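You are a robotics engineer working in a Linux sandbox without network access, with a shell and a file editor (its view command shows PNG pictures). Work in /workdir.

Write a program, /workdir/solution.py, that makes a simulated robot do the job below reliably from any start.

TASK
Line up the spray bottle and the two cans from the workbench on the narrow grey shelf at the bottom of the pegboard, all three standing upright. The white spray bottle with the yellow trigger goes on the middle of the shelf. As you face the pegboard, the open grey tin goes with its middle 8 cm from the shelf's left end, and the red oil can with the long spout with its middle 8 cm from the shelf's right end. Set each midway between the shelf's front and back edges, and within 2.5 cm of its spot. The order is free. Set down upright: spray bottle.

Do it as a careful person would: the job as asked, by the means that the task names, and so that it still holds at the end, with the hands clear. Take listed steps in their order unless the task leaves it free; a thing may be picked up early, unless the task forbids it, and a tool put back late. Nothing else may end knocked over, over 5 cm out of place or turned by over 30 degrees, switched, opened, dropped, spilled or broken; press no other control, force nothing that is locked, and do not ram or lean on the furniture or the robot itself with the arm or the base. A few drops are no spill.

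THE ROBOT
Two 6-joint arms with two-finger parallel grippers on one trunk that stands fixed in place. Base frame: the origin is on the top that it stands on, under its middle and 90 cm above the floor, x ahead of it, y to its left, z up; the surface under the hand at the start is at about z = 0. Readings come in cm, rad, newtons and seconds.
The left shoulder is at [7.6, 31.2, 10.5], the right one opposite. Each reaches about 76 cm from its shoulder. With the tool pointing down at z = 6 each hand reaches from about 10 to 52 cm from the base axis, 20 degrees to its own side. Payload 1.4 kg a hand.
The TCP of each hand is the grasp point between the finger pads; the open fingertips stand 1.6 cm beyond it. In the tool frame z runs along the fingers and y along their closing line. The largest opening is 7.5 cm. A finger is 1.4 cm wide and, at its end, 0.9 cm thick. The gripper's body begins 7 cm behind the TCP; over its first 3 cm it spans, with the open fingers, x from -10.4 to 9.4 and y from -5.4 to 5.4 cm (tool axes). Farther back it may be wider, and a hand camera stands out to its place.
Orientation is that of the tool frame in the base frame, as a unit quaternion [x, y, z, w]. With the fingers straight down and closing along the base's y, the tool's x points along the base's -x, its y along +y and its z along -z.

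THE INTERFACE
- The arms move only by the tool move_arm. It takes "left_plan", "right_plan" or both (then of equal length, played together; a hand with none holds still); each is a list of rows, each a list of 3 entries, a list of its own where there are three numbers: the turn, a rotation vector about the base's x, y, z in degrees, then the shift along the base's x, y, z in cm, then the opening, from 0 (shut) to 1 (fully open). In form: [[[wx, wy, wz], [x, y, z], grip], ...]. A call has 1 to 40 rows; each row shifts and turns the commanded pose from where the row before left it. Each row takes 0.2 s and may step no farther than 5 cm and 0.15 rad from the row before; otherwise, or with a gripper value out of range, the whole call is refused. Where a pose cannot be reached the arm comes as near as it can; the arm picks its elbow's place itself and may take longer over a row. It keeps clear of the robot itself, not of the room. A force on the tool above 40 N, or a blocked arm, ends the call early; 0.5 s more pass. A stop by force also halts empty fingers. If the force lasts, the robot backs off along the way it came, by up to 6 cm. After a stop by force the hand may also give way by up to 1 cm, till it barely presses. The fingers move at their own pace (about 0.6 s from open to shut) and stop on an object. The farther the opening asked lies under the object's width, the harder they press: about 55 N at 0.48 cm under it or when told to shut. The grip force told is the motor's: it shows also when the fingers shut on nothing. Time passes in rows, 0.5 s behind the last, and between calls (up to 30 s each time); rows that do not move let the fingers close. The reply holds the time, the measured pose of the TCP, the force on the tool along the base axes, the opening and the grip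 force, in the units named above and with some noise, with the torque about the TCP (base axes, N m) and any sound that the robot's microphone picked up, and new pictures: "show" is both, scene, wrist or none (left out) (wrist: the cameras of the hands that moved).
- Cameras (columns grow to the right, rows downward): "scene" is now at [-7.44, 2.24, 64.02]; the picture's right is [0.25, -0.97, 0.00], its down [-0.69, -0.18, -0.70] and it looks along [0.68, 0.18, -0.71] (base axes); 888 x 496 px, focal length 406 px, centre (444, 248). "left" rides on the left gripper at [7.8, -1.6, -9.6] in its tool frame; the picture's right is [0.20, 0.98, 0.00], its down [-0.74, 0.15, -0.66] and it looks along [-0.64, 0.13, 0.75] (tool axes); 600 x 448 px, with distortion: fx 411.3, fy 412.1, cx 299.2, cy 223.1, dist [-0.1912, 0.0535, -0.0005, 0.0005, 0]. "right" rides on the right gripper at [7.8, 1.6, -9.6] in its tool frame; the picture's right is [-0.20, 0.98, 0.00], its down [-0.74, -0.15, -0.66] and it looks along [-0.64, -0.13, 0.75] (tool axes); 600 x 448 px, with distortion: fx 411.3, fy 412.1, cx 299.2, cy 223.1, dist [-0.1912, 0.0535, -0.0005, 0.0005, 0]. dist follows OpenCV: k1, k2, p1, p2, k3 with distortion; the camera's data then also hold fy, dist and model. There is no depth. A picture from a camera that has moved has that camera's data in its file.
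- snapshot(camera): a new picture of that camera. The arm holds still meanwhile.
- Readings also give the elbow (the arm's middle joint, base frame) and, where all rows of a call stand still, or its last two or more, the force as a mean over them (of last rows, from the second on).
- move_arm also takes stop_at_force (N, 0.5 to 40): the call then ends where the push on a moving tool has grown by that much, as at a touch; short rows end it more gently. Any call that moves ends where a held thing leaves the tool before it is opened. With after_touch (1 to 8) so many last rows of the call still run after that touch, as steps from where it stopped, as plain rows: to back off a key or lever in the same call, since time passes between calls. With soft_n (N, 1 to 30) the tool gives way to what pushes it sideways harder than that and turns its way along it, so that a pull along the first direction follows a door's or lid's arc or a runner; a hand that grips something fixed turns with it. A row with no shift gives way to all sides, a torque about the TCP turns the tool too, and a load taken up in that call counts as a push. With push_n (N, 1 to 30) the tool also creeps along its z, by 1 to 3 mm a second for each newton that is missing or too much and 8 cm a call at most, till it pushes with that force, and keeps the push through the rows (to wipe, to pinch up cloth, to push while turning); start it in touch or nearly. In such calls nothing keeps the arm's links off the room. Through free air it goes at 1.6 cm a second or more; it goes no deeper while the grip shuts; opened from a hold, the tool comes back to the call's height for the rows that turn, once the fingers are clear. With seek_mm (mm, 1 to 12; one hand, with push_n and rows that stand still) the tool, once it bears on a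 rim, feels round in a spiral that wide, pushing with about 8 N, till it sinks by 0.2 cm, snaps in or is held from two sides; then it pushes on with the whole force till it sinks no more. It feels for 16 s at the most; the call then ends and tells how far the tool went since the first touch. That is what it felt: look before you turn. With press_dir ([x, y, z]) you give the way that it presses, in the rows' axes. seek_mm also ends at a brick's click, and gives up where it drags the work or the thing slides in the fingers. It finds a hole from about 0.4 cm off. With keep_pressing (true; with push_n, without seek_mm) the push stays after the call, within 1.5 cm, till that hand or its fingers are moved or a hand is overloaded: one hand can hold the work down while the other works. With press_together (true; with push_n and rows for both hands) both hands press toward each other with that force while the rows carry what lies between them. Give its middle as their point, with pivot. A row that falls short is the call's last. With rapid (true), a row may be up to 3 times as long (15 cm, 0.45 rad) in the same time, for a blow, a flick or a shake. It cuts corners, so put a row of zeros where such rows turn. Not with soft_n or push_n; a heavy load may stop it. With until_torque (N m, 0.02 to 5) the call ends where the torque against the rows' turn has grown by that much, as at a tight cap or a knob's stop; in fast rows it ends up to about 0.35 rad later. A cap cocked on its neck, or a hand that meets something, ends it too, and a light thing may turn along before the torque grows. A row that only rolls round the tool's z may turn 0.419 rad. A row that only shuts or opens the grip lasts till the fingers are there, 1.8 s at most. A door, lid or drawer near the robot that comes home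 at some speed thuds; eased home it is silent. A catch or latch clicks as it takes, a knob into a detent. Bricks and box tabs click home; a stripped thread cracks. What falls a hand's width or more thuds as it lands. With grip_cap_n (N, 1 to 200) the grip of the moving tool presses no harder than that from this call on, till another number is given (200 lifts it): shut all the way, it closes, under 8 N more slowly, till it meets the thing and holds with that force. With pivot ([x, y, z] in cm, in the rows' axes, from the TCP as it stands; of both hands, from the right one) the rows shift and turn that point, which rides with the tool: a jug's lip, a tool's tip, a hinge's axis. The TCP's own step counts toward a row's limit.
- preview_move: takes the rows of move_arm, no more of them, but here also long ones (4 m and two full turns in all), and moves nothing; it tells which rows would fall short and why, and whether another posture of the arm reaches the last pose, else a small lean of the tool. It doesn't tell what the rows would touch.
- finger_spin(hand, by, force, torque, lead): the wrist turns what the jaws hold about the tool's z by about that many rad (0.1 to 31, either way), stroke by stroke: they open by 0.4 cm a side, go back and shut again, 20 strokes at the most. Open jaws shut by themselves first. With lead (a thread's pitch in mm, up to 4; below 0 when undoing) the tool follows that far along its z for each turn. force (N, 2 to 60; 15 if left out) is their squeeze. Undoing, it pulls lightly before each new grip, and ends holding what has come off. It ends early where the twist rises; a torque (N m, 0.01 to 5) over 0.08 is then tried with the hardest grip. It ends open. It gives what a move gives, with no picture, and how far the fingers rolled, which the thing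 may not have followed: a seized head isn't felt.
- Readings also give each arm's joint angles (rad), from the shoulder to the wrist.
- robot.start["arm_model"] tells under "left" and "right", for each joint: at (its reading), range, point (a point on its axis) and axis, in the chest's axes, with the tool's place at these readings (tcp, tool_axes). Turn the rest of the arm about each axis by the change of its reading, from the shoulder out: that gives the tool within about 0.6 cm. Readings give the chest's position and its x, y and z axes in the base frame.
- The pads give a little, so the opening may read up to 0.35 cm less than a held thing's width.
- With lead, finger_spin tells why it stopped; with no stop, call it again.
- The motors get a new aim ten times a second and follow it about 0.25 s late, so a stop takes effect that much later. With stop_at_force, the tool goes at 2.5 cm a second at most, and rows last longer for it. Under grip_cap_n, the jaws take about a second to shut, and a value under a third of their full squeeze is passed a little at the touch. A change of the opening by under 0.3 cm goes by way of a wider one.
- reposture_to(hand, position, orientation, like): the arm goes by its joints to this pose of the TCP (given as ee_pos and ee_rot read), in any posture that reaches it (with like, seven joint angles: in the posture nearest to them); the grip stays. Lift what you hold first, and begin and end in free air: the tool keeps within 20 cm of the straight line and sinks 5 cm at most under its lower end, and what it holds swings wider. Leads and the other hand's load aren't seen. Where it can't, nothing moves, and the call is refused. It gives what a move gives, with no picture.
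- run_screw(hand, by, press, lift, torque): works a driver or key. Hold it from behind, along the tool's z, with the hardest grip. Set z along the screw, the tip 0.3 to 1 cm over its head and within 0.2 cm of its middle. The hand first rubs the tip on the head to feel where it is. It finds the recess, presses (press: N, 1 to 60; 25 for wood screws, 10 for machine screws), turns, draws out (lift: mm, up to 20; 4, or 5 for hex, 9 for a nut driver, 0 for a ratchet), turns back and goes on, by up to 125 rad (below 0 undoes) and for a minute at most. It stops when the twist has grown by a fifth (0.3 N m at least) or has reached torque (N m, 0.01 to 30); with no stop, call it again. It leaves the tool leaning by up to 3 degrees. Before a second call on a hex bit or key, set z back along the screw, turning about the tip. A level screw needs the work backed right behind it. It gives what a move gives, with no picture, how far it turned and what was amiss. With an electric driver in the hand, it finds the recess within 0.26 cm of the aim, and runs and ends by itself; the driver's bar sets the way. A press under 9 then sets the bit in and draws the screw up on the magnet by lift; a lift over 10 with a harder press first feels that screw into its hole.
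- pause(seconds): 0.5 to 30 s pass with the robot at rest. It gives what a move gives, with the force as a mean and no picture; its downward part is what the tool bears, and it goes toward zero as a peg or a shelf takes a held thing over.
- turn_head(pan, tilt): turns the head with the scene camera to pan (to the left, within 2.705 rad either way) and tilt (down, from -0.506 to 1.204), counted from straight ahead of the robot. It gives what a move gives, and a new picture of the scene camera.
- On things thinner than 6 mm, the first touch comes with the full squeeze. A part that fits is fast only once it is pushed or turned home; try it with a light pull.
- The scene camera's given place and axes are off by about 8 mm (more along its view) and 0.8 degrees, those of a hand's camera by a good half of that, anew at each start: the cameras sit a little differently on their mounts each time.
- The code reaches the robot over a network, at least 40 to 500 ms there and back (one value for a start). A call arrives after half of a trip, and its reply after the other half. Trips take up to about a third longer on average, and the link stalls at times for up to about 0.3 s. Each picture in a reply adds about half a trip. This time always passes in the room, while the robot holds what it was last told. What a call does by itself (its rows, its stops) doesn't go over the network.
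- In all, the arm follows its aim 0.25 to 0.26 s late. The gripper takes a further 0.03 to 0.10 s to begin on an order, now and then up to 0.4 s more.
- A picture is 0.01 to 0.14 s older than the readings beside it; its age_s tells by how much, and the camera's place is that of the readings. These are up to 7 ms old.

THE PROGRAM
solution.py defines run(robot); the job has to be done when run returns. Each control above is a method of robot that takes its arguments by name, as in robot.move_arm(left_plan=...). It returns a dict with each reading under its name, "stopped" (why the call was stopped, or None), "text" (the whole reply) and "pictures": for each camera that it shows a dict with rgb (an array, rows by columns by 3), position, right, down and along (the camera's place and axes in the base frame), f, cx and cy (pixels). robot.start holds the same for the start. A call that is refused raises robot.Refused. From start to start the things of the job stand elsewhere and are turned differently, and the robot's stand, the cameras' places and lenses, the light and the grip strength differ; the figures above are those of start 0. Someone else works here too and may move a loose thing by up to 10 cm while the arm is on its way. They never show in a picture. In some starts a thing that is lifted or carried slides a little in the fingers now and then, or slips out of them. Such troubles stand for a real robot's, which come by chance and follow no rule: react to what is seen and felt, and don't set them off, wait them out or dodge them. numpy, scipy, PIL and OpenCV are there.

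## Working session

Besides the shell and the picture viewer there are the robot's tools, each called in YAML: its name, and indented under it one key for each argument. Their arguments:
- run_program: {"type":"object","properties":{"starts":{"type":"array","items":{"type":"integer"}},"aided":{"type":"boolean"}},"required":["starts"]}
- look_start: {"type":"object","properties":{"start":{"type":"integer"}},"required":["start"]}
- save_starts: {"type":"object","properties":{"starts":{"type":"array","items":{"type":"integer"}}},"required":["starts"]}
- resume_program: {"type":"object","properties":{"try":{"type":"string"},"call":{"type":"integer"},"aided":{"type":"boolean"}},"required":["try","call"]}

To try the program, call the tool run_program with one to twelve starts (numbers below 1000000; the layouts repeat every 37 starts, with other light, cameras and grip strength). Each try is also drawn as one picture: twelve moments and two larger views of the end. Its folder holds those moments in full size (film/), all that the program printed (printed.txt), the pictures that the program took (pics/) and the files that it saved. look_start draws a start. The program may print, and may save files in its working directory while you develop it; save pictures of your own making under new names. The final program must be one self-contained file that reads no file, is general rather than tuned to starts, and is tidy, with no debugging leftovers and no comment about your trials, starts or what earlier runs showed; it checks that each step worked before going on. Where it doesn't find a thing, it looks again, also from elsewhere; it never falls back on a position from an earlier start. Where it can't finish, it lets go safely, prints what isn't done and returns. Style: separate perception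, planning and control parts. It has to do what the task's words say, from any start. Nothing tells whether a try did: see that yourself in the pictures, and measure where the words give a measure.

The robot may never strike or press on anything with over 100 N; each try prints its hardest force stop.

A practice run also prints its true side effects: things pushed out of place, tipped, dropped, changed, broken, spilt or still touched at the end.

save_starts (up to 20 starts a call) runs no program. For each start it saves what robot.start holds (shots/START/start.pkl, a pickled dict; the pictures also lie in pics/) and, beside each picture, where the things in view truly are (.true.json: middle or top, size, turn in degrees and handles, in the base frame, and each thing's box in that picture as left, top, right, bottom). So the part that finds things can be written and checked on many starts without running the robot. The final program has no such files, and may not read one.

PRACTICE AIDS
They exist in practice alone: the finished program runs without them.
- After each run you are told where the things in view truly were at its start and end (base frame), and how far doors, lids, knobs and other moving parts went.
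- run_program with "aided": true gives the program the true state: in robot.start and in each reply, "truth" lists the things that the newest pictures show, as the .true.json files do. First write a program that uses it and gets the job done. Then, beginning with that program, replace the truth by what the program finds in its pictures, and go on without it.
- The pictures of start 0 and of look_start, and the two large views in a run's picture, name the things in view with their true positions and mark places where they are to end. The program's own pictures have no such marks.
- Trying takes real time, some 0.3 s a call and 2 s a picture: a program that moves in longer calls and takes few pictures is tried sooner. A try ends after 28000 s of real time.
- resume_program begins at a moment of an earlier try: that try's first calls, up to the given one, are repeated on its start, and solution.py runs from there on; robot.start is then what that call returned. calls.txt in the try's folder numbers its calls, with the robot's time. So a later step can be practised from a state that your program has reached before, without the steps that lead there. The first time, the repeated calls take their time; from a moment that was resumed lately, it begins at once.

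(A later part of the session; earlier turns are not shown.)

```bash
cd /workdir && cat parts/50_job.py
```

```text
HEAD_POSES = [(0.35, 0.7), (0.35, 1.1), (0.35, 0.45), (0.7, 0.7), (0.0, 0.7), (-0.4, 0.8)]
MOST_STEPS, MOST_MISHAPS, MOST_DELIVERIES, MOST_SEARCHES = 50, 14, 6, 3
LEG_STEPS = 11


class Job:
    """Fetches one thing after the other, and looks again after every step."""

    def __init__(self, robot):
        self.robot, self.world = robot, World(robot.start)
        self.hand = Hand(robot, self.world.arm)
        self.transfer = None        # the transfer under way
        self.deliveries = 0         # how often the hand has set out with its present grip
        self.grip = None            # the tool's pose in the frame of the thing that it holds
        self.way_out = None         # where the tool goes straight to before it is free to travel

    # ---- Looking -----------------------------------------------------------------

    def turn_head(self, pan, tilt):
        self.hand.reading.update(self.robot.turn_head(pan=pan, tilt=tilt))
        return self.world.head_gauge(self.hand.reading)

    def find_board(self):
        if not any(self.turn_head(*pose) for pose in HEAD_POSES):
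            raise Mishap("the pegboard was not found")

    def check_things(self, gauge):
        """Make sure that the things which are not in the hand still stand as they did."""
        before = {thing: pose for thing, pose in self.world.poses.items()
                  if self.grip is None or thing is not self.transfer.thing}
        self.world.update([gauge], before)
        for thing, pose in before.items():
            if thing not in self.world.poses or distance(pose, self.world.poses[thing]) > 1.2:
                raise Mishap(f"the {thing.name} is not where it was thought to be")

    def check_grip(self, gauges):
        """Find how the thing lies in the fingers now.  True if it has slid enough to matter."""
        thing, before = self.transfer.thing, self.grip
        if self.hand.sensed("grip_width") < 0.15:
            self.grip = None
            self.hand.bear(0.0)
            self.world.let_fall(thing)
            raise Mishap(f"the {thing.name} is not in the fingers")
        if self.world.swinging or self.world.tool_doubt(self.hand.reading)[:3].max() > 0.35:
            gauges = gauges[:1]
        fit = self.world.sight_held(thing, self.grip, gauges, self.hand.reading)
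        self.grip = inverse(fit.pose) @ self.hand.pose
        self.world.poses[thing] = fit.pose
        slide = np.abs(apply(inverse(before), thing.outline) - apply(inverse(self.grip), thing.outline)).max()
        return slide > 1.5 or secure(thing, before) != secure(thing, self.grip)

    def sight(self, rest, gauge):
        """Where the thing to be taken stands, as the hand camera sees it."""
        thing = self.transfer.thing
        fit = self.world.sight(thing, rest, gauge, self.hand.reading)
        if fit.quality < (FAINT_FIT if thing is BOTTLE else POOR_FIT) or fit.seen < 0.12:
            raise Mishap(f"the hand camera does not show the {thing.name}")
        return fit.pose

    def look(self):
        """Look with both cameras; the hand's picture tells where the tool truly is."""
        if self.world.mount is None:
            return [None, self.world.head_gauge(self.hand.look("scene"))]
        reading = self.hand.look("both")
        if self.grip is not None:
            self.world.poses[self.transfer.thing] = self.hand.pose @ inverse(self.grip)
        return [self.world.hand_gauge(reading), self.world.head_gauge(reading)]

    def watch(self):
        """Look, and give up the present plan if anything has moved."""
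        gauges = self.look()
        if self.grip is not None and self.check_grip(gauges):
            raise Mishap(f"the {self.transfer.thing.name} has slid in the fingers")
        self.check_things(gauges[1])
        return gauges

    def survey(self):
        """Go to a lookout and find the things from there; if need be, from other places too."""
        unseen = list(THINGS)
        for lookout in look_poses(self.world):
            self.travel(lookout, self.rise())
            if self.world.mount is None:
                self.world.calibrate_mount(self.hand.look("wrist"))
            self.world.recount_holes()
            unseen = self.world.update(self.look()[1:], unseen, thorough=True)
            if not unseen:
                return
        for pose in HEAD_POSES[1:]:
            unseen = self.world.update([self.turn_head(*pose)], unseen, thorough=True)
            if not unseen:
                break
        self.turn_head(*HEAD_POSES[0])

    # ---- Moving ------------------------------------------------------------------

    def back_out(self):
        if self.way_out is not None:
            way_out, self.way_out = self.way_out, None
            self.hand.move(way_out, 0.7, 0.5)

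    def rise(self):
        """Take the empty hand above whatever may stand unseen.  Gives the height that it clears."""
        self.back_out()
        way = plan_rise(Space(self.world, self.hand.opening), self.hand.pose, BOTTLE.height)
        if way is None:
            return 0.0
        if len(way) > 1:
            self.hand.follow(way[1:], 1.2)
        return BOTTLE.height

    def travel(self, goal, floor=0.0):
        """Go to a pose by a planned route, and look after every leg of it."""
        self.back_out()
        if self.grip is None:
            route = plan_route(Space(self.world, self.hand.opening, floor=floor), self.hand.pose, goal)
        else:
            space = Space(self.world, self.transfer.hold.width, self.transfer.thing)
            route = plan_route(space, self.hand.pose, goal, inverse(self.grip))
        if not route:
            raise Mishap("no free way was found")
        for count, leg in enumerate(np.array_split(route, len(route) // LEG_STEPS + 1)):
            if count:
                self.watch()
            self.hand.follow(leg, 2.0 if self.grip is None else 1.5)
            self.hand.trim_command()
            self.hand.settle(leg[-1], 0.8)

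    def pick(self):
        """Come to the thing, steering by the hand camera, and grip it."""
        world, hand, (_, thing, hold, grasp, _) = self.world, self.hand, self.transfer
        rest = world.poses[thing]
        world.vain_grasps.append(rest @ grasp)
        hand.set_opening(opening_at(hold, rest))
        entry = best_entries(Space(world, hand.opening, thing), rest[None], (rest @ grasp)[None])[0][0]
        self.travel(entry)
        approach = entry[:3, 3] - (rest @ grasp)[:3, 3]
        rest = self.sight(rest, self.watch()[0])
        for share in (1.0, 0.5, 0.0):
            for _ in range(3):
                self.way_out = shift(approach) @ rest @ grasp
                hand.move(shift(share * approach) @ rest @ grasp, 0.8, 0.2)
                if share < 1:
                    rest = self.sight(rest, world.hand_gauge(hand.look("wrist")))
                if distance(shift(share * approach) @ rest @ grasp, hand.pose) < 0.3 + 0.4 * share:
                    break
        if distance(rest @ grasp, hand.pose) > 0.8:
            raise Mishap(f"the hand does not get to the {thing.name}")
        self.grip = inverse(rest) @ hand.pose
        hand.set_opening(0.0)
        self.check_grip([world.hand_gauge(hand.look("wrist"))])
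        world.vain_grasps.clear()
        self.way_out = None
        hand.bear(thing.weight)
        hand.move(raised(world, world.poses[thing]) @ self.grip, 0.6, 0.4)

    def deliver(self):
        """Carry the held thing to its place, or else to the bench, set it down and let go."""
        world, hand, (_, thing, hold, _, _) = self.world, self.hand, self.transfer
        no_rest = Mishap(f"the {thing.name} cannot be set down as it is held")
        self.check_grip(self.look())
        rest, stance = plan_delivery(world, self.transfer, self.grip)
        if rest is None:
            raise no_rest
        spot = spot_under(rest)
        self.travel(standing_off(world, rest) @ self.grip)
        self.watch()
        for stage in (standing_off, raised, hovering):
            for _ in range(4):
                if distance(stage(world, rest), world.poses[thing]) < (0.3 if stage is hovering else 0.7):
                    break
                rest = plan_rest(world, hold, self.grip, spot, stance, rest @ self.grip)
                if rest is None:
                    raise no_rest
                hand.move(stage(world, rest) @ self.grip, 0.6, 0.2)
                self.check_grip(self.look())
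            self.way_out = None if stage is standing_off else raised(world, rest) @ self.grip
        if self.touch_down(rest) > 0.9:
            # It may sit on the lip, which it is clear of a little nearer to the board.
            rest = shift(0.8 * on_shelf(rest) * world.board[:3, 0]) @ rest
            hand.bear(thing.weight)
            hand.move(raised(world, rest) @ self.grip, 0.6, 0.3)
            if self.touch_down(rest) > 1.6:
                hand.bear(thing.weight)
                raise Mishap(f"the {thing.name} has not come down flat")
        self.release()

    def touch_down(self, rest):
        """Lower the held thing to a resting pose.  Gives how far above that its foot has stayed."""
        thing, hand = self.transfer.thing, self.hand
        hand.follow([rest @ self.grip], 0.4)
        hand.bear(0.0)
        hand.follow([shift(-0.3 * UP) @ rest @ self.grip], 0.4)
        self.check_grip(self.look())
        foot = thing.parts[0].rings[0]
        return (apply(self.world.poses[thing], foot) - apply(rest, foot))[:, 2].max()

    def lower_in_place(self):
        """As a last resort, lower the held thing straight down till it bears, and let go."""
        thing = self.transfer.thing
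        lowest = apply(self.hand.pose @ inverse(self.grip), thing.points)[:, 2].min()
        self.world.let_fall(thing)
        drop = lowest - surface_under(self.world.poses[thing])[2, 3]
        with suppress(Mishap):
            self.hand.follow([shift(-drop * UP) @ self.hand.pose], 0.5, stop_at_force=20)
        self.hand.bear(0.0)
        self.release()

    def release(self):
        world, hand, thing = self.world, self.hand, self.transfer.thing
        rest = world.settled(thing, world.poses[thing])
        hand.set_opening(opening_at(self.transfer.hold, rest))
        self.grip, world.poses[thing] = None, rest
        self.way_out = best_entries(Space(world, hand.opening, thing), rest[None], hand.pose[None])[0][0]

    def put_away(self):
        """Set down on the bench what the hand holds, or else where it is."""
        spots = bench_spots(self.world)
        nearest = spots[np.argmin(distance(spots, self.hand.pose))]
        self.transfer = self.transfer._replace(target=nearest @ turn(2, heading(self.transfer.target)))
        with suppress(Mishap):
            self.deliver()
        if self.grip is not None:
            self.lower_in_place()

    def next_transfer(self):
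        """Look over the things and choose what to move.  None if nothing is left that can be done."""
        for _ in range(MOST_SEARCHES):
            self.survey()
            things = [thing for thing in THINGS if not in_place(self.world, thing)]
            transfer = choose_transfer(self.world, [thing for thing in things if thing in self.world.poses])
            if transfer is not None or not things:
                return transfer
            print("Looking again: what is left is out of sight or out of reach.")
        return None

    def advance(self):
        """Do the next transfer, or the rest of the present one.  False if there is none."""
        if self.grip is None:
            self.transfer, self.deliveries = self.next_transfer(), 0
            if self.transfer is None:
                return False
            self.pick()
        self.deliveries += 1
        if self.deliveries > MOST_DELIVERIES:
            self.put_away()
        else:
            self.deliver()
        return True

    def run(self):
        self.find_board()
        mishaps = 0
        for _ in range(MOST_STEPS):
            try:
                if not self.advance():
                    return
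                mishaps = 0
            except Mishap as mishap:
                print(f"Looking again: {mishap}.")
                mishaps += 1
                if mishaps == MOST_MISHAPS:
                    break
        if self.grip is not None:
            self.put_away()
        self.survey()


def run(robot):
    job = Job(robot)
    try:
        job.run()
    except Mishap as mishap:
        print(f"Stopped: {mishap}.")
    for thing in THINGS:
        if not in_place(job.world, thing):
            print(f"Not done: the {thing.name} does not stand on its spot.")
```

```bash
cd /workdir && cp dev/bak/final_041.py solution.py && cat parts/24_world.py
```

```text
# ---- What is known of the scene ------------------------------------------------

# How far off the arm's foot and joints may be at first, and how much that changes on a long move.
ARM_DOUBT = np.r_[1.0, 1.0, 0.4, deg([1.5, 1.0, 1.0, 1.5, 2.0, 3.0])]
ARM_DRIFT = np.r_[0.1, 0.1, 0.1, deg([0.3, 0.4, 0.4, 0.7, 0.9, 1.3])]
MOUNT_DOUBT = np.r_[0.3, 0.3, 0.55, deg([0.45, 0.45, 0.5])]
HOLE_NOISE = np.r_[0.05, 0.05, 0.05, deg([0.1, 0.1, 0.1])]
FINGER_RAIL = [-9.0, 1.0, -5.8, 5.8, -8.0, -6.4]
SURE_FIT, GOOD_FIT, POOR_FIT = 0.72, 0.62, 0.45
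FAINT_FIT = 0.35            # enough for the white bottle close up before the white board
PARTLY_SEEN, WELL_SEEN = 0.35, 0.55
# A short and a long slide in the fingers: down, across the pads and along them, and the turns about these.
UPRIGHT_SLIDES = [0.7, 0.25, 0.2, 0.02, 0.05, 0.02], [1.8, 0.3, 0.5, 0.04, 0.2, 0.04]
WALL_SLIDES = [0.5, 0.25, 0.5, 0.02, 0.05, 0.02], [1.5, 0.3, 1.5, 0.04, 0.2, 0.04]
BOARD_SEARCH = shift([55.0, 30.0, 0.0])     # the middle of where the board is looked for


def error_slopes(pose_of, error):
    """How a pose changes with each of the arm's errors."""
    return np.array([difference(pose_of(error + 1e-4 * step), pose_of(error))
                     for step in np.eye(len(error))]).T / 1e-4


class World:
    """The poses of the board and the things, and the errors of the arm and its camera."""

    def __init__(self, start):
        self.arm, self.idle_arm = Arm(start, "left"), Arm(start, "right")
        self.idle_spheres = np.vstack([np.c_[piece] for piece in self.idle_arm.pieces(start)])
        self.board, self.poses = None, {}
        self.vain_grasps = []       # tool poses at which the hand did not get hold of a thing
        self.head_error = np.eye(4)
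        self.mount = None
        self.arm_covariance, self.last_joints = np.diag(ARM_DOUBT ** 2), None
        self.past_errors = []       # the arm's errors at the looks since the holes were last counted anew
        self.swinging = False       # whether the last look found the wrist far from where it was thought
        self.whites = {}

    def tool(self, reading):
        return self.arm.true_pose(self.arm.read_pose(reading))

    def tool_doubt(self, reading):
        """How far off the tool's pose may be, as a shift and a turn in the base frame."""
        joints = self.arm.read_joints(reading)
        slopes = error_slopes(lambda error: self.arm.true_frames(joints, error)[-1], self.arm.error)
        return np.sqrt(np.diag(slopes @ self.arm_covariance @ slopes.T))

    def recount_holes(self):
        """Let the next picture of the hand camera decide anew which hole is which."""
        self.arm_covariance[:3, :3] += np.diag(ARM_DOUBT[:3] ** 2)
        self.past_errors = []

    def gauge(self, name, view, leeway=0.0):
        white = board_white(view, inverse(self.board) @ view.pose)
        if white is None:
            white = self.whites.get(name, np.full(3, 1.2 * np.median(view.rgb)))
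        self.whites[name] = white
        return Gauge(view, white, leeway)

    def head_gauge(self, reading):
        """The head camera's picture, lined up with the board; None while the board is not found."""
        picture = reading["pictures"]["scene"]
        told = camera_pose(picture)
        view = View(picture, told @ self.head_error)
        for centres, radii in self.arm.pieces(reading) + self.idle_arm.pieces(reading):
            view.hide(centres, radii + 0.5)
        if self.board is None:
            found = register(view, inverse(BOARD_SEARCH) @ view.pose, (10, 1.5))
            if found is None:
                return None
            board = told @ inverse(found[0])
            ground = apply(board, found[0][:3, 3] * [1, 1, 0] + [35, 10, 0])[0]
            self.board = turn(2, heading(board))
            self.board[:2, 3] = (ground - apply(self.board, found[0][:3, 3] + [35, 10, 0])[0])[:2]
        else:
            found = register(view, inverse(self.board) @ view.pose, (0.6, 0.6))
        if found is not None and found[2] >= 60:
            view.pose = self.board @ found[0]
            self.head_error = inverse(told) @ view.pose
        return self.gauge("scene", view)

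    def calibrate_mount(self, reading):
        """Find how the hand camera sits on the gripper from the outline of the fingers."""
        picture = reading["pictures"][self.arm.side]
        told = inverse(self.arm.read_pose(reading)) @ camera_pose(picture)
        view = View(picture, told)
        view.hide(box_points(FINGER_RAIL), 0.6)
        gauge = Gauge(view, np.percentile(view.rgb, 70, axis=(0, 1)))
        fit = fit_shape(finger_parts(reading[self.arm.side + "_grip_width"]), np.eye(4), [gauge],
                        MOUNT_DOUBT, told)
        self.mount = inverse(fit.pose) @ told if fit.quality > GOOD_FIT else told

    def hand_gauge(self, reading):
        """The hand camera's picture; the holes in it correct the arm's error."""
        view = View(reading["pictures"][self.arm.side], self.mount)
        view.hide(box_points(FINGER_RAIL), 0.15)
        for part in finger_parts(reading[self.arm.side + "_grip_width"]):
            view.hide(part.rings.reshape(-1, 3), 0.12)
        joints = self.arm.solve(self.arm.read_pose(reading))[0]
        if self.last_joints is not None:
            moved = np.linalg.norm(joints - self.last_joints)
            self.arm_covariance += np.diag(ARM_DRIFT ** 2) * min(1.0, 0.15 + moved)
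        self.last_joints = joints

        def camera(error):
            return inverse(self.board) @ self.arm.true_frames(joints, error)[-1] @ self.mount

        # The holes are counted from the arm's usual error, which a passing swing of the wrist barely alters.
        before, usual = self.arm.error, camera(np.mean(self.past_errors or [self.arm.error], axis=0))
        slopes = error_slopes(camera, before)
        spread = slopes @ self.arm_covariance @ slopes.T
        view.pose = self.board @ usual
        clutter = sum(map(self.hulls, self.poses), self.box_hulls(SHELF) + self.box_hulls(FITTINGS))
        found = register(view, usual, np.sqrt(np.diag(spread)[1:3]) + 0.2, clutter)
        if found is not None and found[2] >= 30:
            noise = np.linalg.inv(found[1]) + np.diag(HOLE_NOISE ** 2)
            gain = self.arm_covariance @ slopes.T @ np.linalg.inv(spread + noise)
            for _ in range(3):
                miss = difference(found[0], camera(self.arm.error))
                self.arm.error = before + gain @ (miss + slopes @ (self.arm.error - before))
            self.arm_covariance -= gain @ slopes @ self.arm_covariance
            self.past_errors.append(self.arm.error)
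        self.swinging = np.linalg.norm(difference(camera(self.arm.error), camera(before))[3:]) > deg(2.0)
        view.pose = self.board @ camera(self.arm.error)
        return self.gauge(self.arm.side, view, leeway=0.5)

    def hulls(self, thing):
        return [apply(self.poses[thing], part.rings.reshape(-1, 3)) for part in thing.parts]

    def box_hulls(self, boxes):
        return [apply(self.board, box_points(box, 13)) for box in boxes]

    def screens(self, thing, pose, eye):
        """Hulls of the other things and of the shelf's parts that may stand before a thing."""
        middle = apply(pose, thing.middle)[0]
        away = np.linalg.norm((middle - eye)[:2])
        hulls = [hull for other, place in self.poses.items() for hull in self.hulls(other)
                 if other is not thing and np.linalg.norm((place[:3, 3] - eye)[:2]) < away]
        depth, _, height = apply(inverse(self.board), middle)[0]
        plate, lip = self.box_hulls(SHELF)
        if (height > SHELF_TOP) != (eye[2] > SHELF_TOP):
            hulls += [plate, lip]
        elif depth > -SHELF_DEPTH:
            hulls.append(lip)
        return hulls

    def gauges_for(self, thing, pose, gauges):
        return [gauge.without(self.screens(thing, pose, gauge.view.pose[:3, 3])) for gauge in gauges]

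    def settled(self, thing, pose):
        """The pose in which a thing rests, standing or lying, if it is near a given one."""
        if standing(pose):
            return stood_up(pose)
        points = apply(pose, thing.points)
        beyond = apply(inverse(self.board), points)[:, 1] > BENCH_LEFT_END
        return shift(-points[beyond == beyond.min(), 2].min() * UP) @ pose

    def fit_resting(self, thing, guess, gauges, doubt):
        """Fit a thing that rests near a guess.  On the shelf it may lean on the lip."""
        guess = anchor = self.settled(thing, guess)
        spread = [doubt, doubt, 0, 0, 0, 0.3 * doubt * (thing is not TIN)]
        if not standing(guess):
            anchor = shift(apply(guess, thing.middle)[0]) @ turn(2, heading(guess @ turn(1, -np.pi / 2)))
            spread = [doubt, doubt, 0.3, 0.25 * doubt * (thing is not TIN), 0.06, 0.12 * doubt]
        elif on_shelf(guess):
            depth = (inverse(self.board) @ guess)[0, 3]
            guess = anchor = shift((-SHELF_DEPTH / 2 - depth) * self.board[:3, 0]) @ guess
            spread[2:5] = 0.15, 0.05, 0.05
        return fit_shape(thing.parts, guess, self.gauges_for(thing, guess, gauges), spread, anchor)

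    def bench_places(self, spacing):
        x, y = np.mgrid[-56:-1:spacing, -50:BENCH_LEFT_END + 3:spacing].reshape(2, -1)
        places = apply(self.board, np.c_[x, y, 0 * x])
        from_feet = np.linalg.norm(places[:, None] - [self.arm.foot, self.idle_arm.foot], axis=-1).min(1)
        return places[(from_feet > 2 * FOOT_RADIUS) & (places[:, 0] > 3)]

    def search_standing(self, thing, gauges, near=None):
        """The best fit of a thing that stands on the bench or on the shelf, anywhere or near a pose."""
        along = np.arange(2 - SHELF_LENGTH / 2, SHELF_LENGTH / 2 - 1)
        shelf = apply(self.board, np.c_[0 * along - SHELF_DEPTH / 2, along, 0 * along + SHELF_TOP])
        stances = turn(2, deg(np.arange(0, 360, 45 if thing is BOTTLE else 360)))
        fits = [NO_FIT]
        for places, count in ((self.bench_places(1.0), 3), (shelf, 1)):
            if near is not None:
                places = places[np.linalg.norm(places - near[:3, 3], axis=1) < 12]
            fits += [self.fit_resting(thing, guess, gauges, 0.7) for gauge in gauges if len(places)
                     for guess in likely_places(thing.parts, stances, places, gauge, count)]
        best = max(fits, key=worth)
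        if thing is TIN or best.quality < POOR_FIT:
            return best
        turned = best_turn(thing.parts[2:], best.pose, self.gauges_for(thing, best.pose, gauges))
        return self.fit_resting(thing, turned, gauges, 0.3)

    def search_lying(self, thing, gauges):
        """The best fit of a thing that has fallen over on the bench."""
        stances = (turn(2, deg(np.arange(0, 360, 10)))[:, None] @ thing.lying).reshape(-1, 4, 4)
        fits = [self.fit_resting(thing, guess, gauges, 0.9) for gauge in gauges
                for guess in likely_places(thing.parts, stances, self.bench_places(1.5), gauge, 6, blur=5)]
        return self.fit_resting(thing, max(fits, key=worth).pose, gauges, 0.5)

    def fits(self, thing, gauges, thorough):
        """Fits of a thing by ever wider searches: near where it was, anywhere, and fallen over."""
        if thing in self.poses:
            yield self.search_standing(thing, gauges, self.poses[thing])
        if thorough:
            yield self.search_standing(thing, gauges)
            yield self.search_lying(thing, gauges)

    def search(self, thing, gauges, thorough):
        best = NO_FIT
        for fit in self.fits(thing, gauges, thorough):
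            best = max(best, fit, key=worth)
            if best.quality > SURE_FIT and best.seen > WELL_SEEN:
                break
        return best

    def update(self, gauges, things, thorough=False):
        """Confirm, correct or look for each of the things.  Gives those that were not seen."""
        unseen = []
        for thing in things:
            fit = self.fit_resting(thing, self.poses[thing], gauges, 0.4) if thing in self.poses else NO_FIT
            if fit.seen < PARTLY_SEEN or fit.quality < GOOD_FIT:
                gone = fit.seen > PARTLY_SEEN and fit.quality < POOR_FIT
                fit = self.search(thing, gauges, thorough)
                if fit.seen < WELL_SEEN or fit.quality < GOOD_FIT:
                    unseen.append(thing)
                    if gone:
                        del self.poses[thing]
                    continue
            self.poses[thing] = fit.pose
        return unseen

    def let_fall(self, thing):
        """Until it is seen again, a thing that left the fingers is taken to rest right below."""
        pose = self.poses[thing]
        over_shelf = (inverse(self.board) @ pose)[0, 3] > -SHELF_DEPTH
        self.poses[thing] = self.settled(thing, pose if over_shelf else shift(-pose[2, 3] * UP) @ pose)

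    def sight(self, thing, guess, gauge, reading):
        """Fit a resting thing as the hand camera sees it, which takes up the tool's error too."""
        doubt = [0.4, 0.4, 0.1, 0.003, 0.003, 0.02] if standing(guess) else [0.6, 0.6, 0.3, 0.04, 0.04, 0.04]
        spread = np.hypot(self.tool_doubt(reading), doubt)
        anchor = shift(self.tool(reading)[:3, 3])
        return fit_shape(thing.parts, guess, self.gauges_for(thing, guess, [gauge]), spread, anchor)

    def sight_held(self, thing, grip, gauges, reading):
        """Fit a thing in the fingers; the grip counts as unchanged unless the hand's picture shows more."""
        tool = self.tool(reading)
        guess = tool @ inverse(grip)
        gauges = self.gauges_for(thing, guess, gauges)
        level = tool @ turn(1, -tool_coords(tool)[5])
        near, far = (fit_shape(thing.parts, guess, gauges, spread, level)
                     for spread in (WALL_SLIDES if thing is TIN else UPRIGHT_SLIDES))
        better = far.quality > 1.15 * near.quality and far.quality * far.seen > near.quality * near.seen
        fit = far if better and far.quality > GOOD_FIT and far.seen > 0.2 else near
        view, shape = gauges[0].view, outline(thing.parts, guess, gauges[0].view)
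        before, after = view.project(apply(np.stack([guess, fit.pose]), shape.points))
        moved = np.abs(((after - before) * shape.normals).sum(-1))[view.shows(before)]
        kept = judge(thing.parts, guess, gauges)
        return fit if moved.sum() >= 2.0 * len(moved) and fit.quality > kept.quality + 0.03 else kept
```

```bash
cd /workdir && cat parts/22_fit.py
```

```text
# ---- Outlines ------------------------------------------------------------------

COLOURS = ("red", "yellow", "white", "grey", "hollow", "steel", "dark")
Outline = namedtuple("Outline", "points normals depths colours weights length")
Fit = namedtuple("Fit", "pose quality seen")
NO_FIT = Fit(np.eye(4), 0.0, 0.0)


def ramp(values, zero, one):
    return np.clip((values - zero) / (one - zero), 0, 1)


def board_white(view, camera):
    """The colour of the board beside the holes that show, for a camera posed in the board frame."""
    columns, rows = np.mgrid[1:HOLE_COLUMNS - 2, 5:HOLE_ROWS - 2]
    dots, seen = probe_holes(view, camera, columns, rows)
    pixels = view.project(on_board(hole_place(columns + 0.5, rows + 0.5)), camera)
    values = sample(view.rgb, pixels)[seen & (dots > 0.7) & view.shows(pixels)]
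    values = values[values.max(1) < 254]
    if len(values) < 30:
        return None
    bright = values.mean(1)
    return np.median(values[bright >= np.percentile(bright, 40)], axis=0)


def colour_likeness(rgb, white, leeway):
    """How much each pixel looks like each of the COLOURS, from 0 to 1, with some leeway for the light."""
    red, green, blue = np.moveaxis(np.log((rgb + 8) / (white + 8)), -1, 0)
    light, warm, yellow = (red + green + blue) / 3, red - green, green - blue
    tint = np.abs(warm + yellow - 0.03) - 0.15 * leeway
    neutral, dim = ramp(tint, 0.24, 0.12), ramp(light - leeway, -0.05, -0.35)
    likeness = {"red": ramp(warm - yellow + 0.2 * leeway, 0.1, 0.4),
                "yellow": ramp(yellow - warm + 0.3 * leeway, 0.2, 0.5),
                "white": neutral * ramp(light + leeway, -0.9, -0.4),
                "grey": neutral * dim * ramp(light, -1.9, -1.4),
                "hollow": neutral * dim,
                "steel": ramp(tint, 0.4, 0.2),
                "dark": ramp(light, -0.5, -0.9)}
    return np.stack([likeness[colour] for colour in COLOURS], -1)


def outline(parts, pose, view, count=120):
    """Points of a shape, in its own frame, that lie on the borders of its colours in a view."""
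    eye = apply(inverse(pose), view.pose[:3, 3])[0]
    parts = [part for part in parts if len(part.rings) > 1 or part.rings[0, 0, 2] < eye[2]]
    parts.sort(key=lambda part: -np.linalg.norm(part.rings.mean((0, 1)) - eye))
    corners = [part.rings.reshape(-1, 3) for part in parts]
    ahead = unit(sum(unit(points - eye).mean(0) for points in corners))
    right = unit(np.cross(ahead, [0.01, 0.02, 1]))
    axes = np.c_[right, np.cross(ahead, right), ahead]

    def flatten(points):
        local = (points - eye) @ axes
        return (local[:, :2] / np.maximum(local[:, 2:], 0.2 * np.linalg.norm(local, axis=1, keepdims=True))
                ).astype(np.float32)

    # Paint the parts from back to front, as seen by a camera that faces the shape.
    rims = [points[cv2.convexHull(flatten(points), returnPoints=False)[:, 0]] for points in corners]
    hulls = [flatten(rim) for rim in rims]
    low, zoom = np.vstack(hulls).min(0), 480 / np.ptp(np.vstack(hulls), axis=0).max()
    canvas = np.full((500, 500), -1, np.int8)
    for part, hull in zip(parts, hulls):
        cv2.fillConvexPoly(canvas, np.rint(((hull - low) * zoom + 10) * 8).astype(np.int32),
                           COLOURS.index(part.colour), shift=3)
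    spacing = sum(cv2.arcLength(hull, True) for hull in hulls) / (6 * count)
    rows = []
    for part, rim, hull in zip(parts, rims, hulls):
        sides, colour = np.roll(hull, -1, axis=0) - hull, COLOURS.index(part.colour)
        way = np.r_[0, np.cumsum(np.linalg.norm(sides, axis=1))]
        stops = np.arange(min(spacing, way[-1]) / 2, way[-1], spacing)
        side = np.searchsorted(way, stops) - 1
        along = (np.roll(rim, -1, axis=0) - rim)[side]
        points = rim[side] + ((stops - way[side]) / np.diff(way)[side])[:, None] * along
        spots, outward = (flatten(points) - low) * zoom + 10, unit(sides[side][:, ::-1] * [1, -1])
        inside, outside = (canvas[tuple(np.rint(spots + step * outward).astype(int).clip(0, 499).T[::-1])]
                           for step in (-1.0, 3.0))
        depth = view.focal[0] * min(cv2.minAreaRect(hull)[1]) / 2
        rows.append(np.c_[points, along, np.tile([depth, colour], (len(points), 1))]
                    [(inside == colour) & (outside != colour)])
    rows = np.vstack(rows)

    # Keep an even sample of those in and around the picture.
    pixels = view.project(apply(pose, rows[:, :3]))
    near = np.flatnonzero((np.abs(pixels - view.centre) < view.centre + 40).all(1))
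    kept = near[::max(1, len(near) // count)] if len(near) else np.arange(1)
    weights = np.where(rows[:, 7] < 2, 2.0, 1.0)
    share = weights[near].sum() / weights.sum()
    rows, pixels, weights = rows[kept], pixels[kept], weights[kept]
    along = view.project(apply(pose, rows[:, :3] + 0.01 * rows[:, 3:6])) - pixels
    return Outline(rows[:, :3], unit(along[:, ::-1] * [1, -1]), rows[:, 6], rows[:, 7].astype(int),
                   share * weights / weights.sum(), len(near) * spacing * view.focal[0])


class Gauge:
    """Measures how well outlines lie on the edges of one view."""

    def __init__(self, view, white, leeway=0.0):
        self.view, self.white, self.leeway = view, white.astype(np.float32), leeway
        self.levels = {}

    def without(self, hulls):
        gauge = copy.copy(self)
        gauge.view = self.view.without(hulls, 0.25)
        return gauge

    def level(self, blur):
        if blur not in self.levels:
            rgb = cv2.GaussianBlur(self.view.rgb, (0, 0), 0.5 * blur)
            self.levels[blur] = rgb, colour_likeness(rgb, self.white, self.leeway)
        return self.levels[blur]

    def edges(self, shape, pixels, blur, gap):
        """Contrast across the outline at the pixels, and how well the colour inside it suits."""
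        rgb, likeness = self.level(blur)
        step = np.minimum(gap, np.maximum(shape.depths, 0.6))[:, None] * shape.normals
        inside, outside = sample(rgb, pixels - step), sample(rgb, pixels + gap * shape.normals)
        change = inside - outside
        grey = change.mean(-1, keepdims=True)
        contrast = np.linalg.norm(grey + 2.5 * (change - grey), axis=-1) / self.white.mean()
        deeper = pixels - np.minimum(blur + 1.0, shape.depths)[:, None] * shape.normals
        spots = np.rint(deeper).astype(int).clip(0, np.array(rgb.shape[1::-1]) - 1)
        return contrast, likeness[spots[..., 1], spots[..., 0], shape.colours]

    def support(self, shape, poses, blur):
        """For each pose: the outline's weighted agreement with the picture, and the weight in sight."""
        pixels = self.view.project(apply(poses, shape.points))
        contrast, suits = self.edges(shape, pixels, blur, blur)
        seen = self.view.shows(pixels) * shape.weights
        return (seen * suits * contrast ** 2 / (contrast ** 2 + 0.012)).sum(-1), seen.sum(-1)

    def matches(self, shape, pose, reach):
        """The best edge within reach of each outline point: its pixel and how far to trust it."""
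        offsets = np.arange(-reach, reach + 0.01, 0.5)
        pixels = self.view.project(apply(pose, shape.points))
        contrast, suits = self.edges(shape, pixels + offsets[:, None, None] * shape.normals, 1.2, 0.8)
        strength = contrast * (suits + 0.05)
        peak = np.argmax(strength * np.exp(-0.5 * (offsets[:, None] / reach) ** 2), axis=0)
        near = np.abs(offsets[:, None] - offsets[peak]) <= 1.0
        mass = near * contrast ** 3 + 1e-9
        found = pixels + ((offsets[:, None] * mass).sum(0) / mass.sum(0))[:, None] * shape.normals
        best = strength[peak, np.arange(len(peak))]
        return found, self.view.shows(pixels) * self.view.shows(found) * best ** 2 / (best ** 2 + 0.005)


def merit(support, seen):
    return support - 0.4 * seen


def worth(fit):
    return merit(fit.quality * fit.seen, fit.seen)


def vary(anchor, steps):
    """Rigid motions by steps that are given in the anchor's frame."""
    motion = shift(steps[..., :3])
    motion[..., :3, :3] = Rotation.from_rotvec(steps[..., 3:]).as_matrix()
    return anchor @ motion @ inverse(anchor)


def judge(parts, pose, gauges):
    """How well a shape at a pose agrees with the views, and how much of it they show."""
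    support, seen = np.sum([gauge.support(outline(parts, pose, gauge.view), pose, 1.6)
                            for gauge in gauges], axis=0)
    return Fit(pose, support / max(seen, 1e-6), seen)


def fit_shape(parts, guess, gauges, spread, anchor=None):
    """Fit a shape whose pose is known to within a spread, given in the anchor's frame."""
    anchor, spread = guess if anchor is None else anchor, np.asarray(spread, float)
    rng = np.random.default_rng(0)
    free = np.flatnonzero(spread)
    basis = np.diag(spread)[free]

    def posed(values):
        return vary(anchor, values @ basis) @ guess

    # First close in by trying poses, on pictures that are blurred less and less.
    mean, scatter = np.zeros(len(free)), 1.4 * np.eye(len(free))
    for count in (1200, 500, 400, 300, 300):
        trials = mean + rng.normal(size=(count, len(free))) @ scatter
        poses, scores = posed(trials), -0.004 * (trials ** 2).sum(1)
        for gauge in gauges:
            shape = outline(parts, posed(mean), gauge.view, 70)
            sway = gauge.view.project(apply(poses[:40], shape.points)).std(0).mean()
            blur = next(blur for blur in (8, 5, 3, 1.6) if blur < max(sway / 3, 2))
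            scores += merit(*gauge.support(shape, poses, blur))
        best = trials[np.argsort(-scores)[:12]]
        mean = np.average(best, axis=0, weights=np.arange(12, 0, -1) ** 2)
        scatter = np.linalg.cholesky(np.cov(best.T).reshape(scatter.shape) + 0.06 * scatter.T @ scatter).T

    # Then pull the outline onto the nearest edges.
    for reach in (4.0, 3.0, 2.5, 2.0):
        poses = posed(mean + 0.01 * np.vstack([np.zeros(len(free)), np.eye(len(free))]))
        slopes, misses, trusts = [], [], []
        for gauge in gauges:
            shape = outline(parts, poses[0], gauge.view, 240)
            found, trust = gauge.matches(shape, poses[0], reach)
            off = ((found - gauge.view.project(apply(poses, shape.points))) * shape.normals).sum(-1)
            slopes.append((off[0] - off[1:]).T / 0.01)
            misses.append(off[0])
            # Errors of the model are shared by many points, so a view's weight is limited.
            trusts.append(trust * min(0.25, 8.0 / (trust.sum() + 1e-6)))
        slopes, misses, trusts = np.vstack(slopes), np.concatenate(misses), np.concatenate(trusts)
        step = np.zeros(len(free))
        for _ in range(5):
            weights = trusts / (1 + ((misses - slopes @ step) / (0.4 * reach)) ** 2)
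            step = np.linalg.solve(slopes.T * weights @ slopes + np.eye(len(free)),
                                   slopes.T * weights @ misses - mean)
        mean = mean + step
    return judge(parts, posed(mean), gauges)


def best_turn(parts, pose, gauges):
    """The pose turned about its upright axis so that the most of the parts' outline lies on edges."""
    def evidence(pose):
        shapes = [outline(parts, pose, gauge.view, 60) for gauge in gauges]
        return sum(np.sqrt(shape.length) * merit(*gauge.support(shape, pose, 1.6))
                   for gauge, shape in zip(gauges, shapes))

    return max(pose @ turn(2, deg(np.arange(0, 360, 6))), key=evidence)


def likely_places(parts, stances, places, gauge, count, blur=3):
    """Of all stances at all places, a few distinct poses that suit a view best."""
    tiles = np.unique(np.floor(places[:, :2] / 15), axis=0, return_inverse=True)[1].ravel()
    poses, scores = [], []
    for tile in range(tiles.max() + 1):
        here = places[tiles == tile]
        for stance in stances:
            shape = outline(parts, shift(here.mean(0)) @ stance, gauge.view, 50)
            trials = shift(here) @ stance
            score = merit(*gauge.support(shape, trials, blur))
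            poses.append(trials[np.argsort(-score)[:5]])
            scores.append(-np.sort(-score)[:5])
    poses = np.concatenate(poses)[np.argsort(-np.concatenate(scores))]
    chosen = []
    while len(poses) and len(chosen) < count:
        chosen.append(poses[0])
        other_stance = np.abs(poses[:, 2, :3] - poses[0, 2, :3]).max(1) > 0.5
        poses = poses[other_stance | (distance(poses, poses[0]) > 3)]
    return chosen
```

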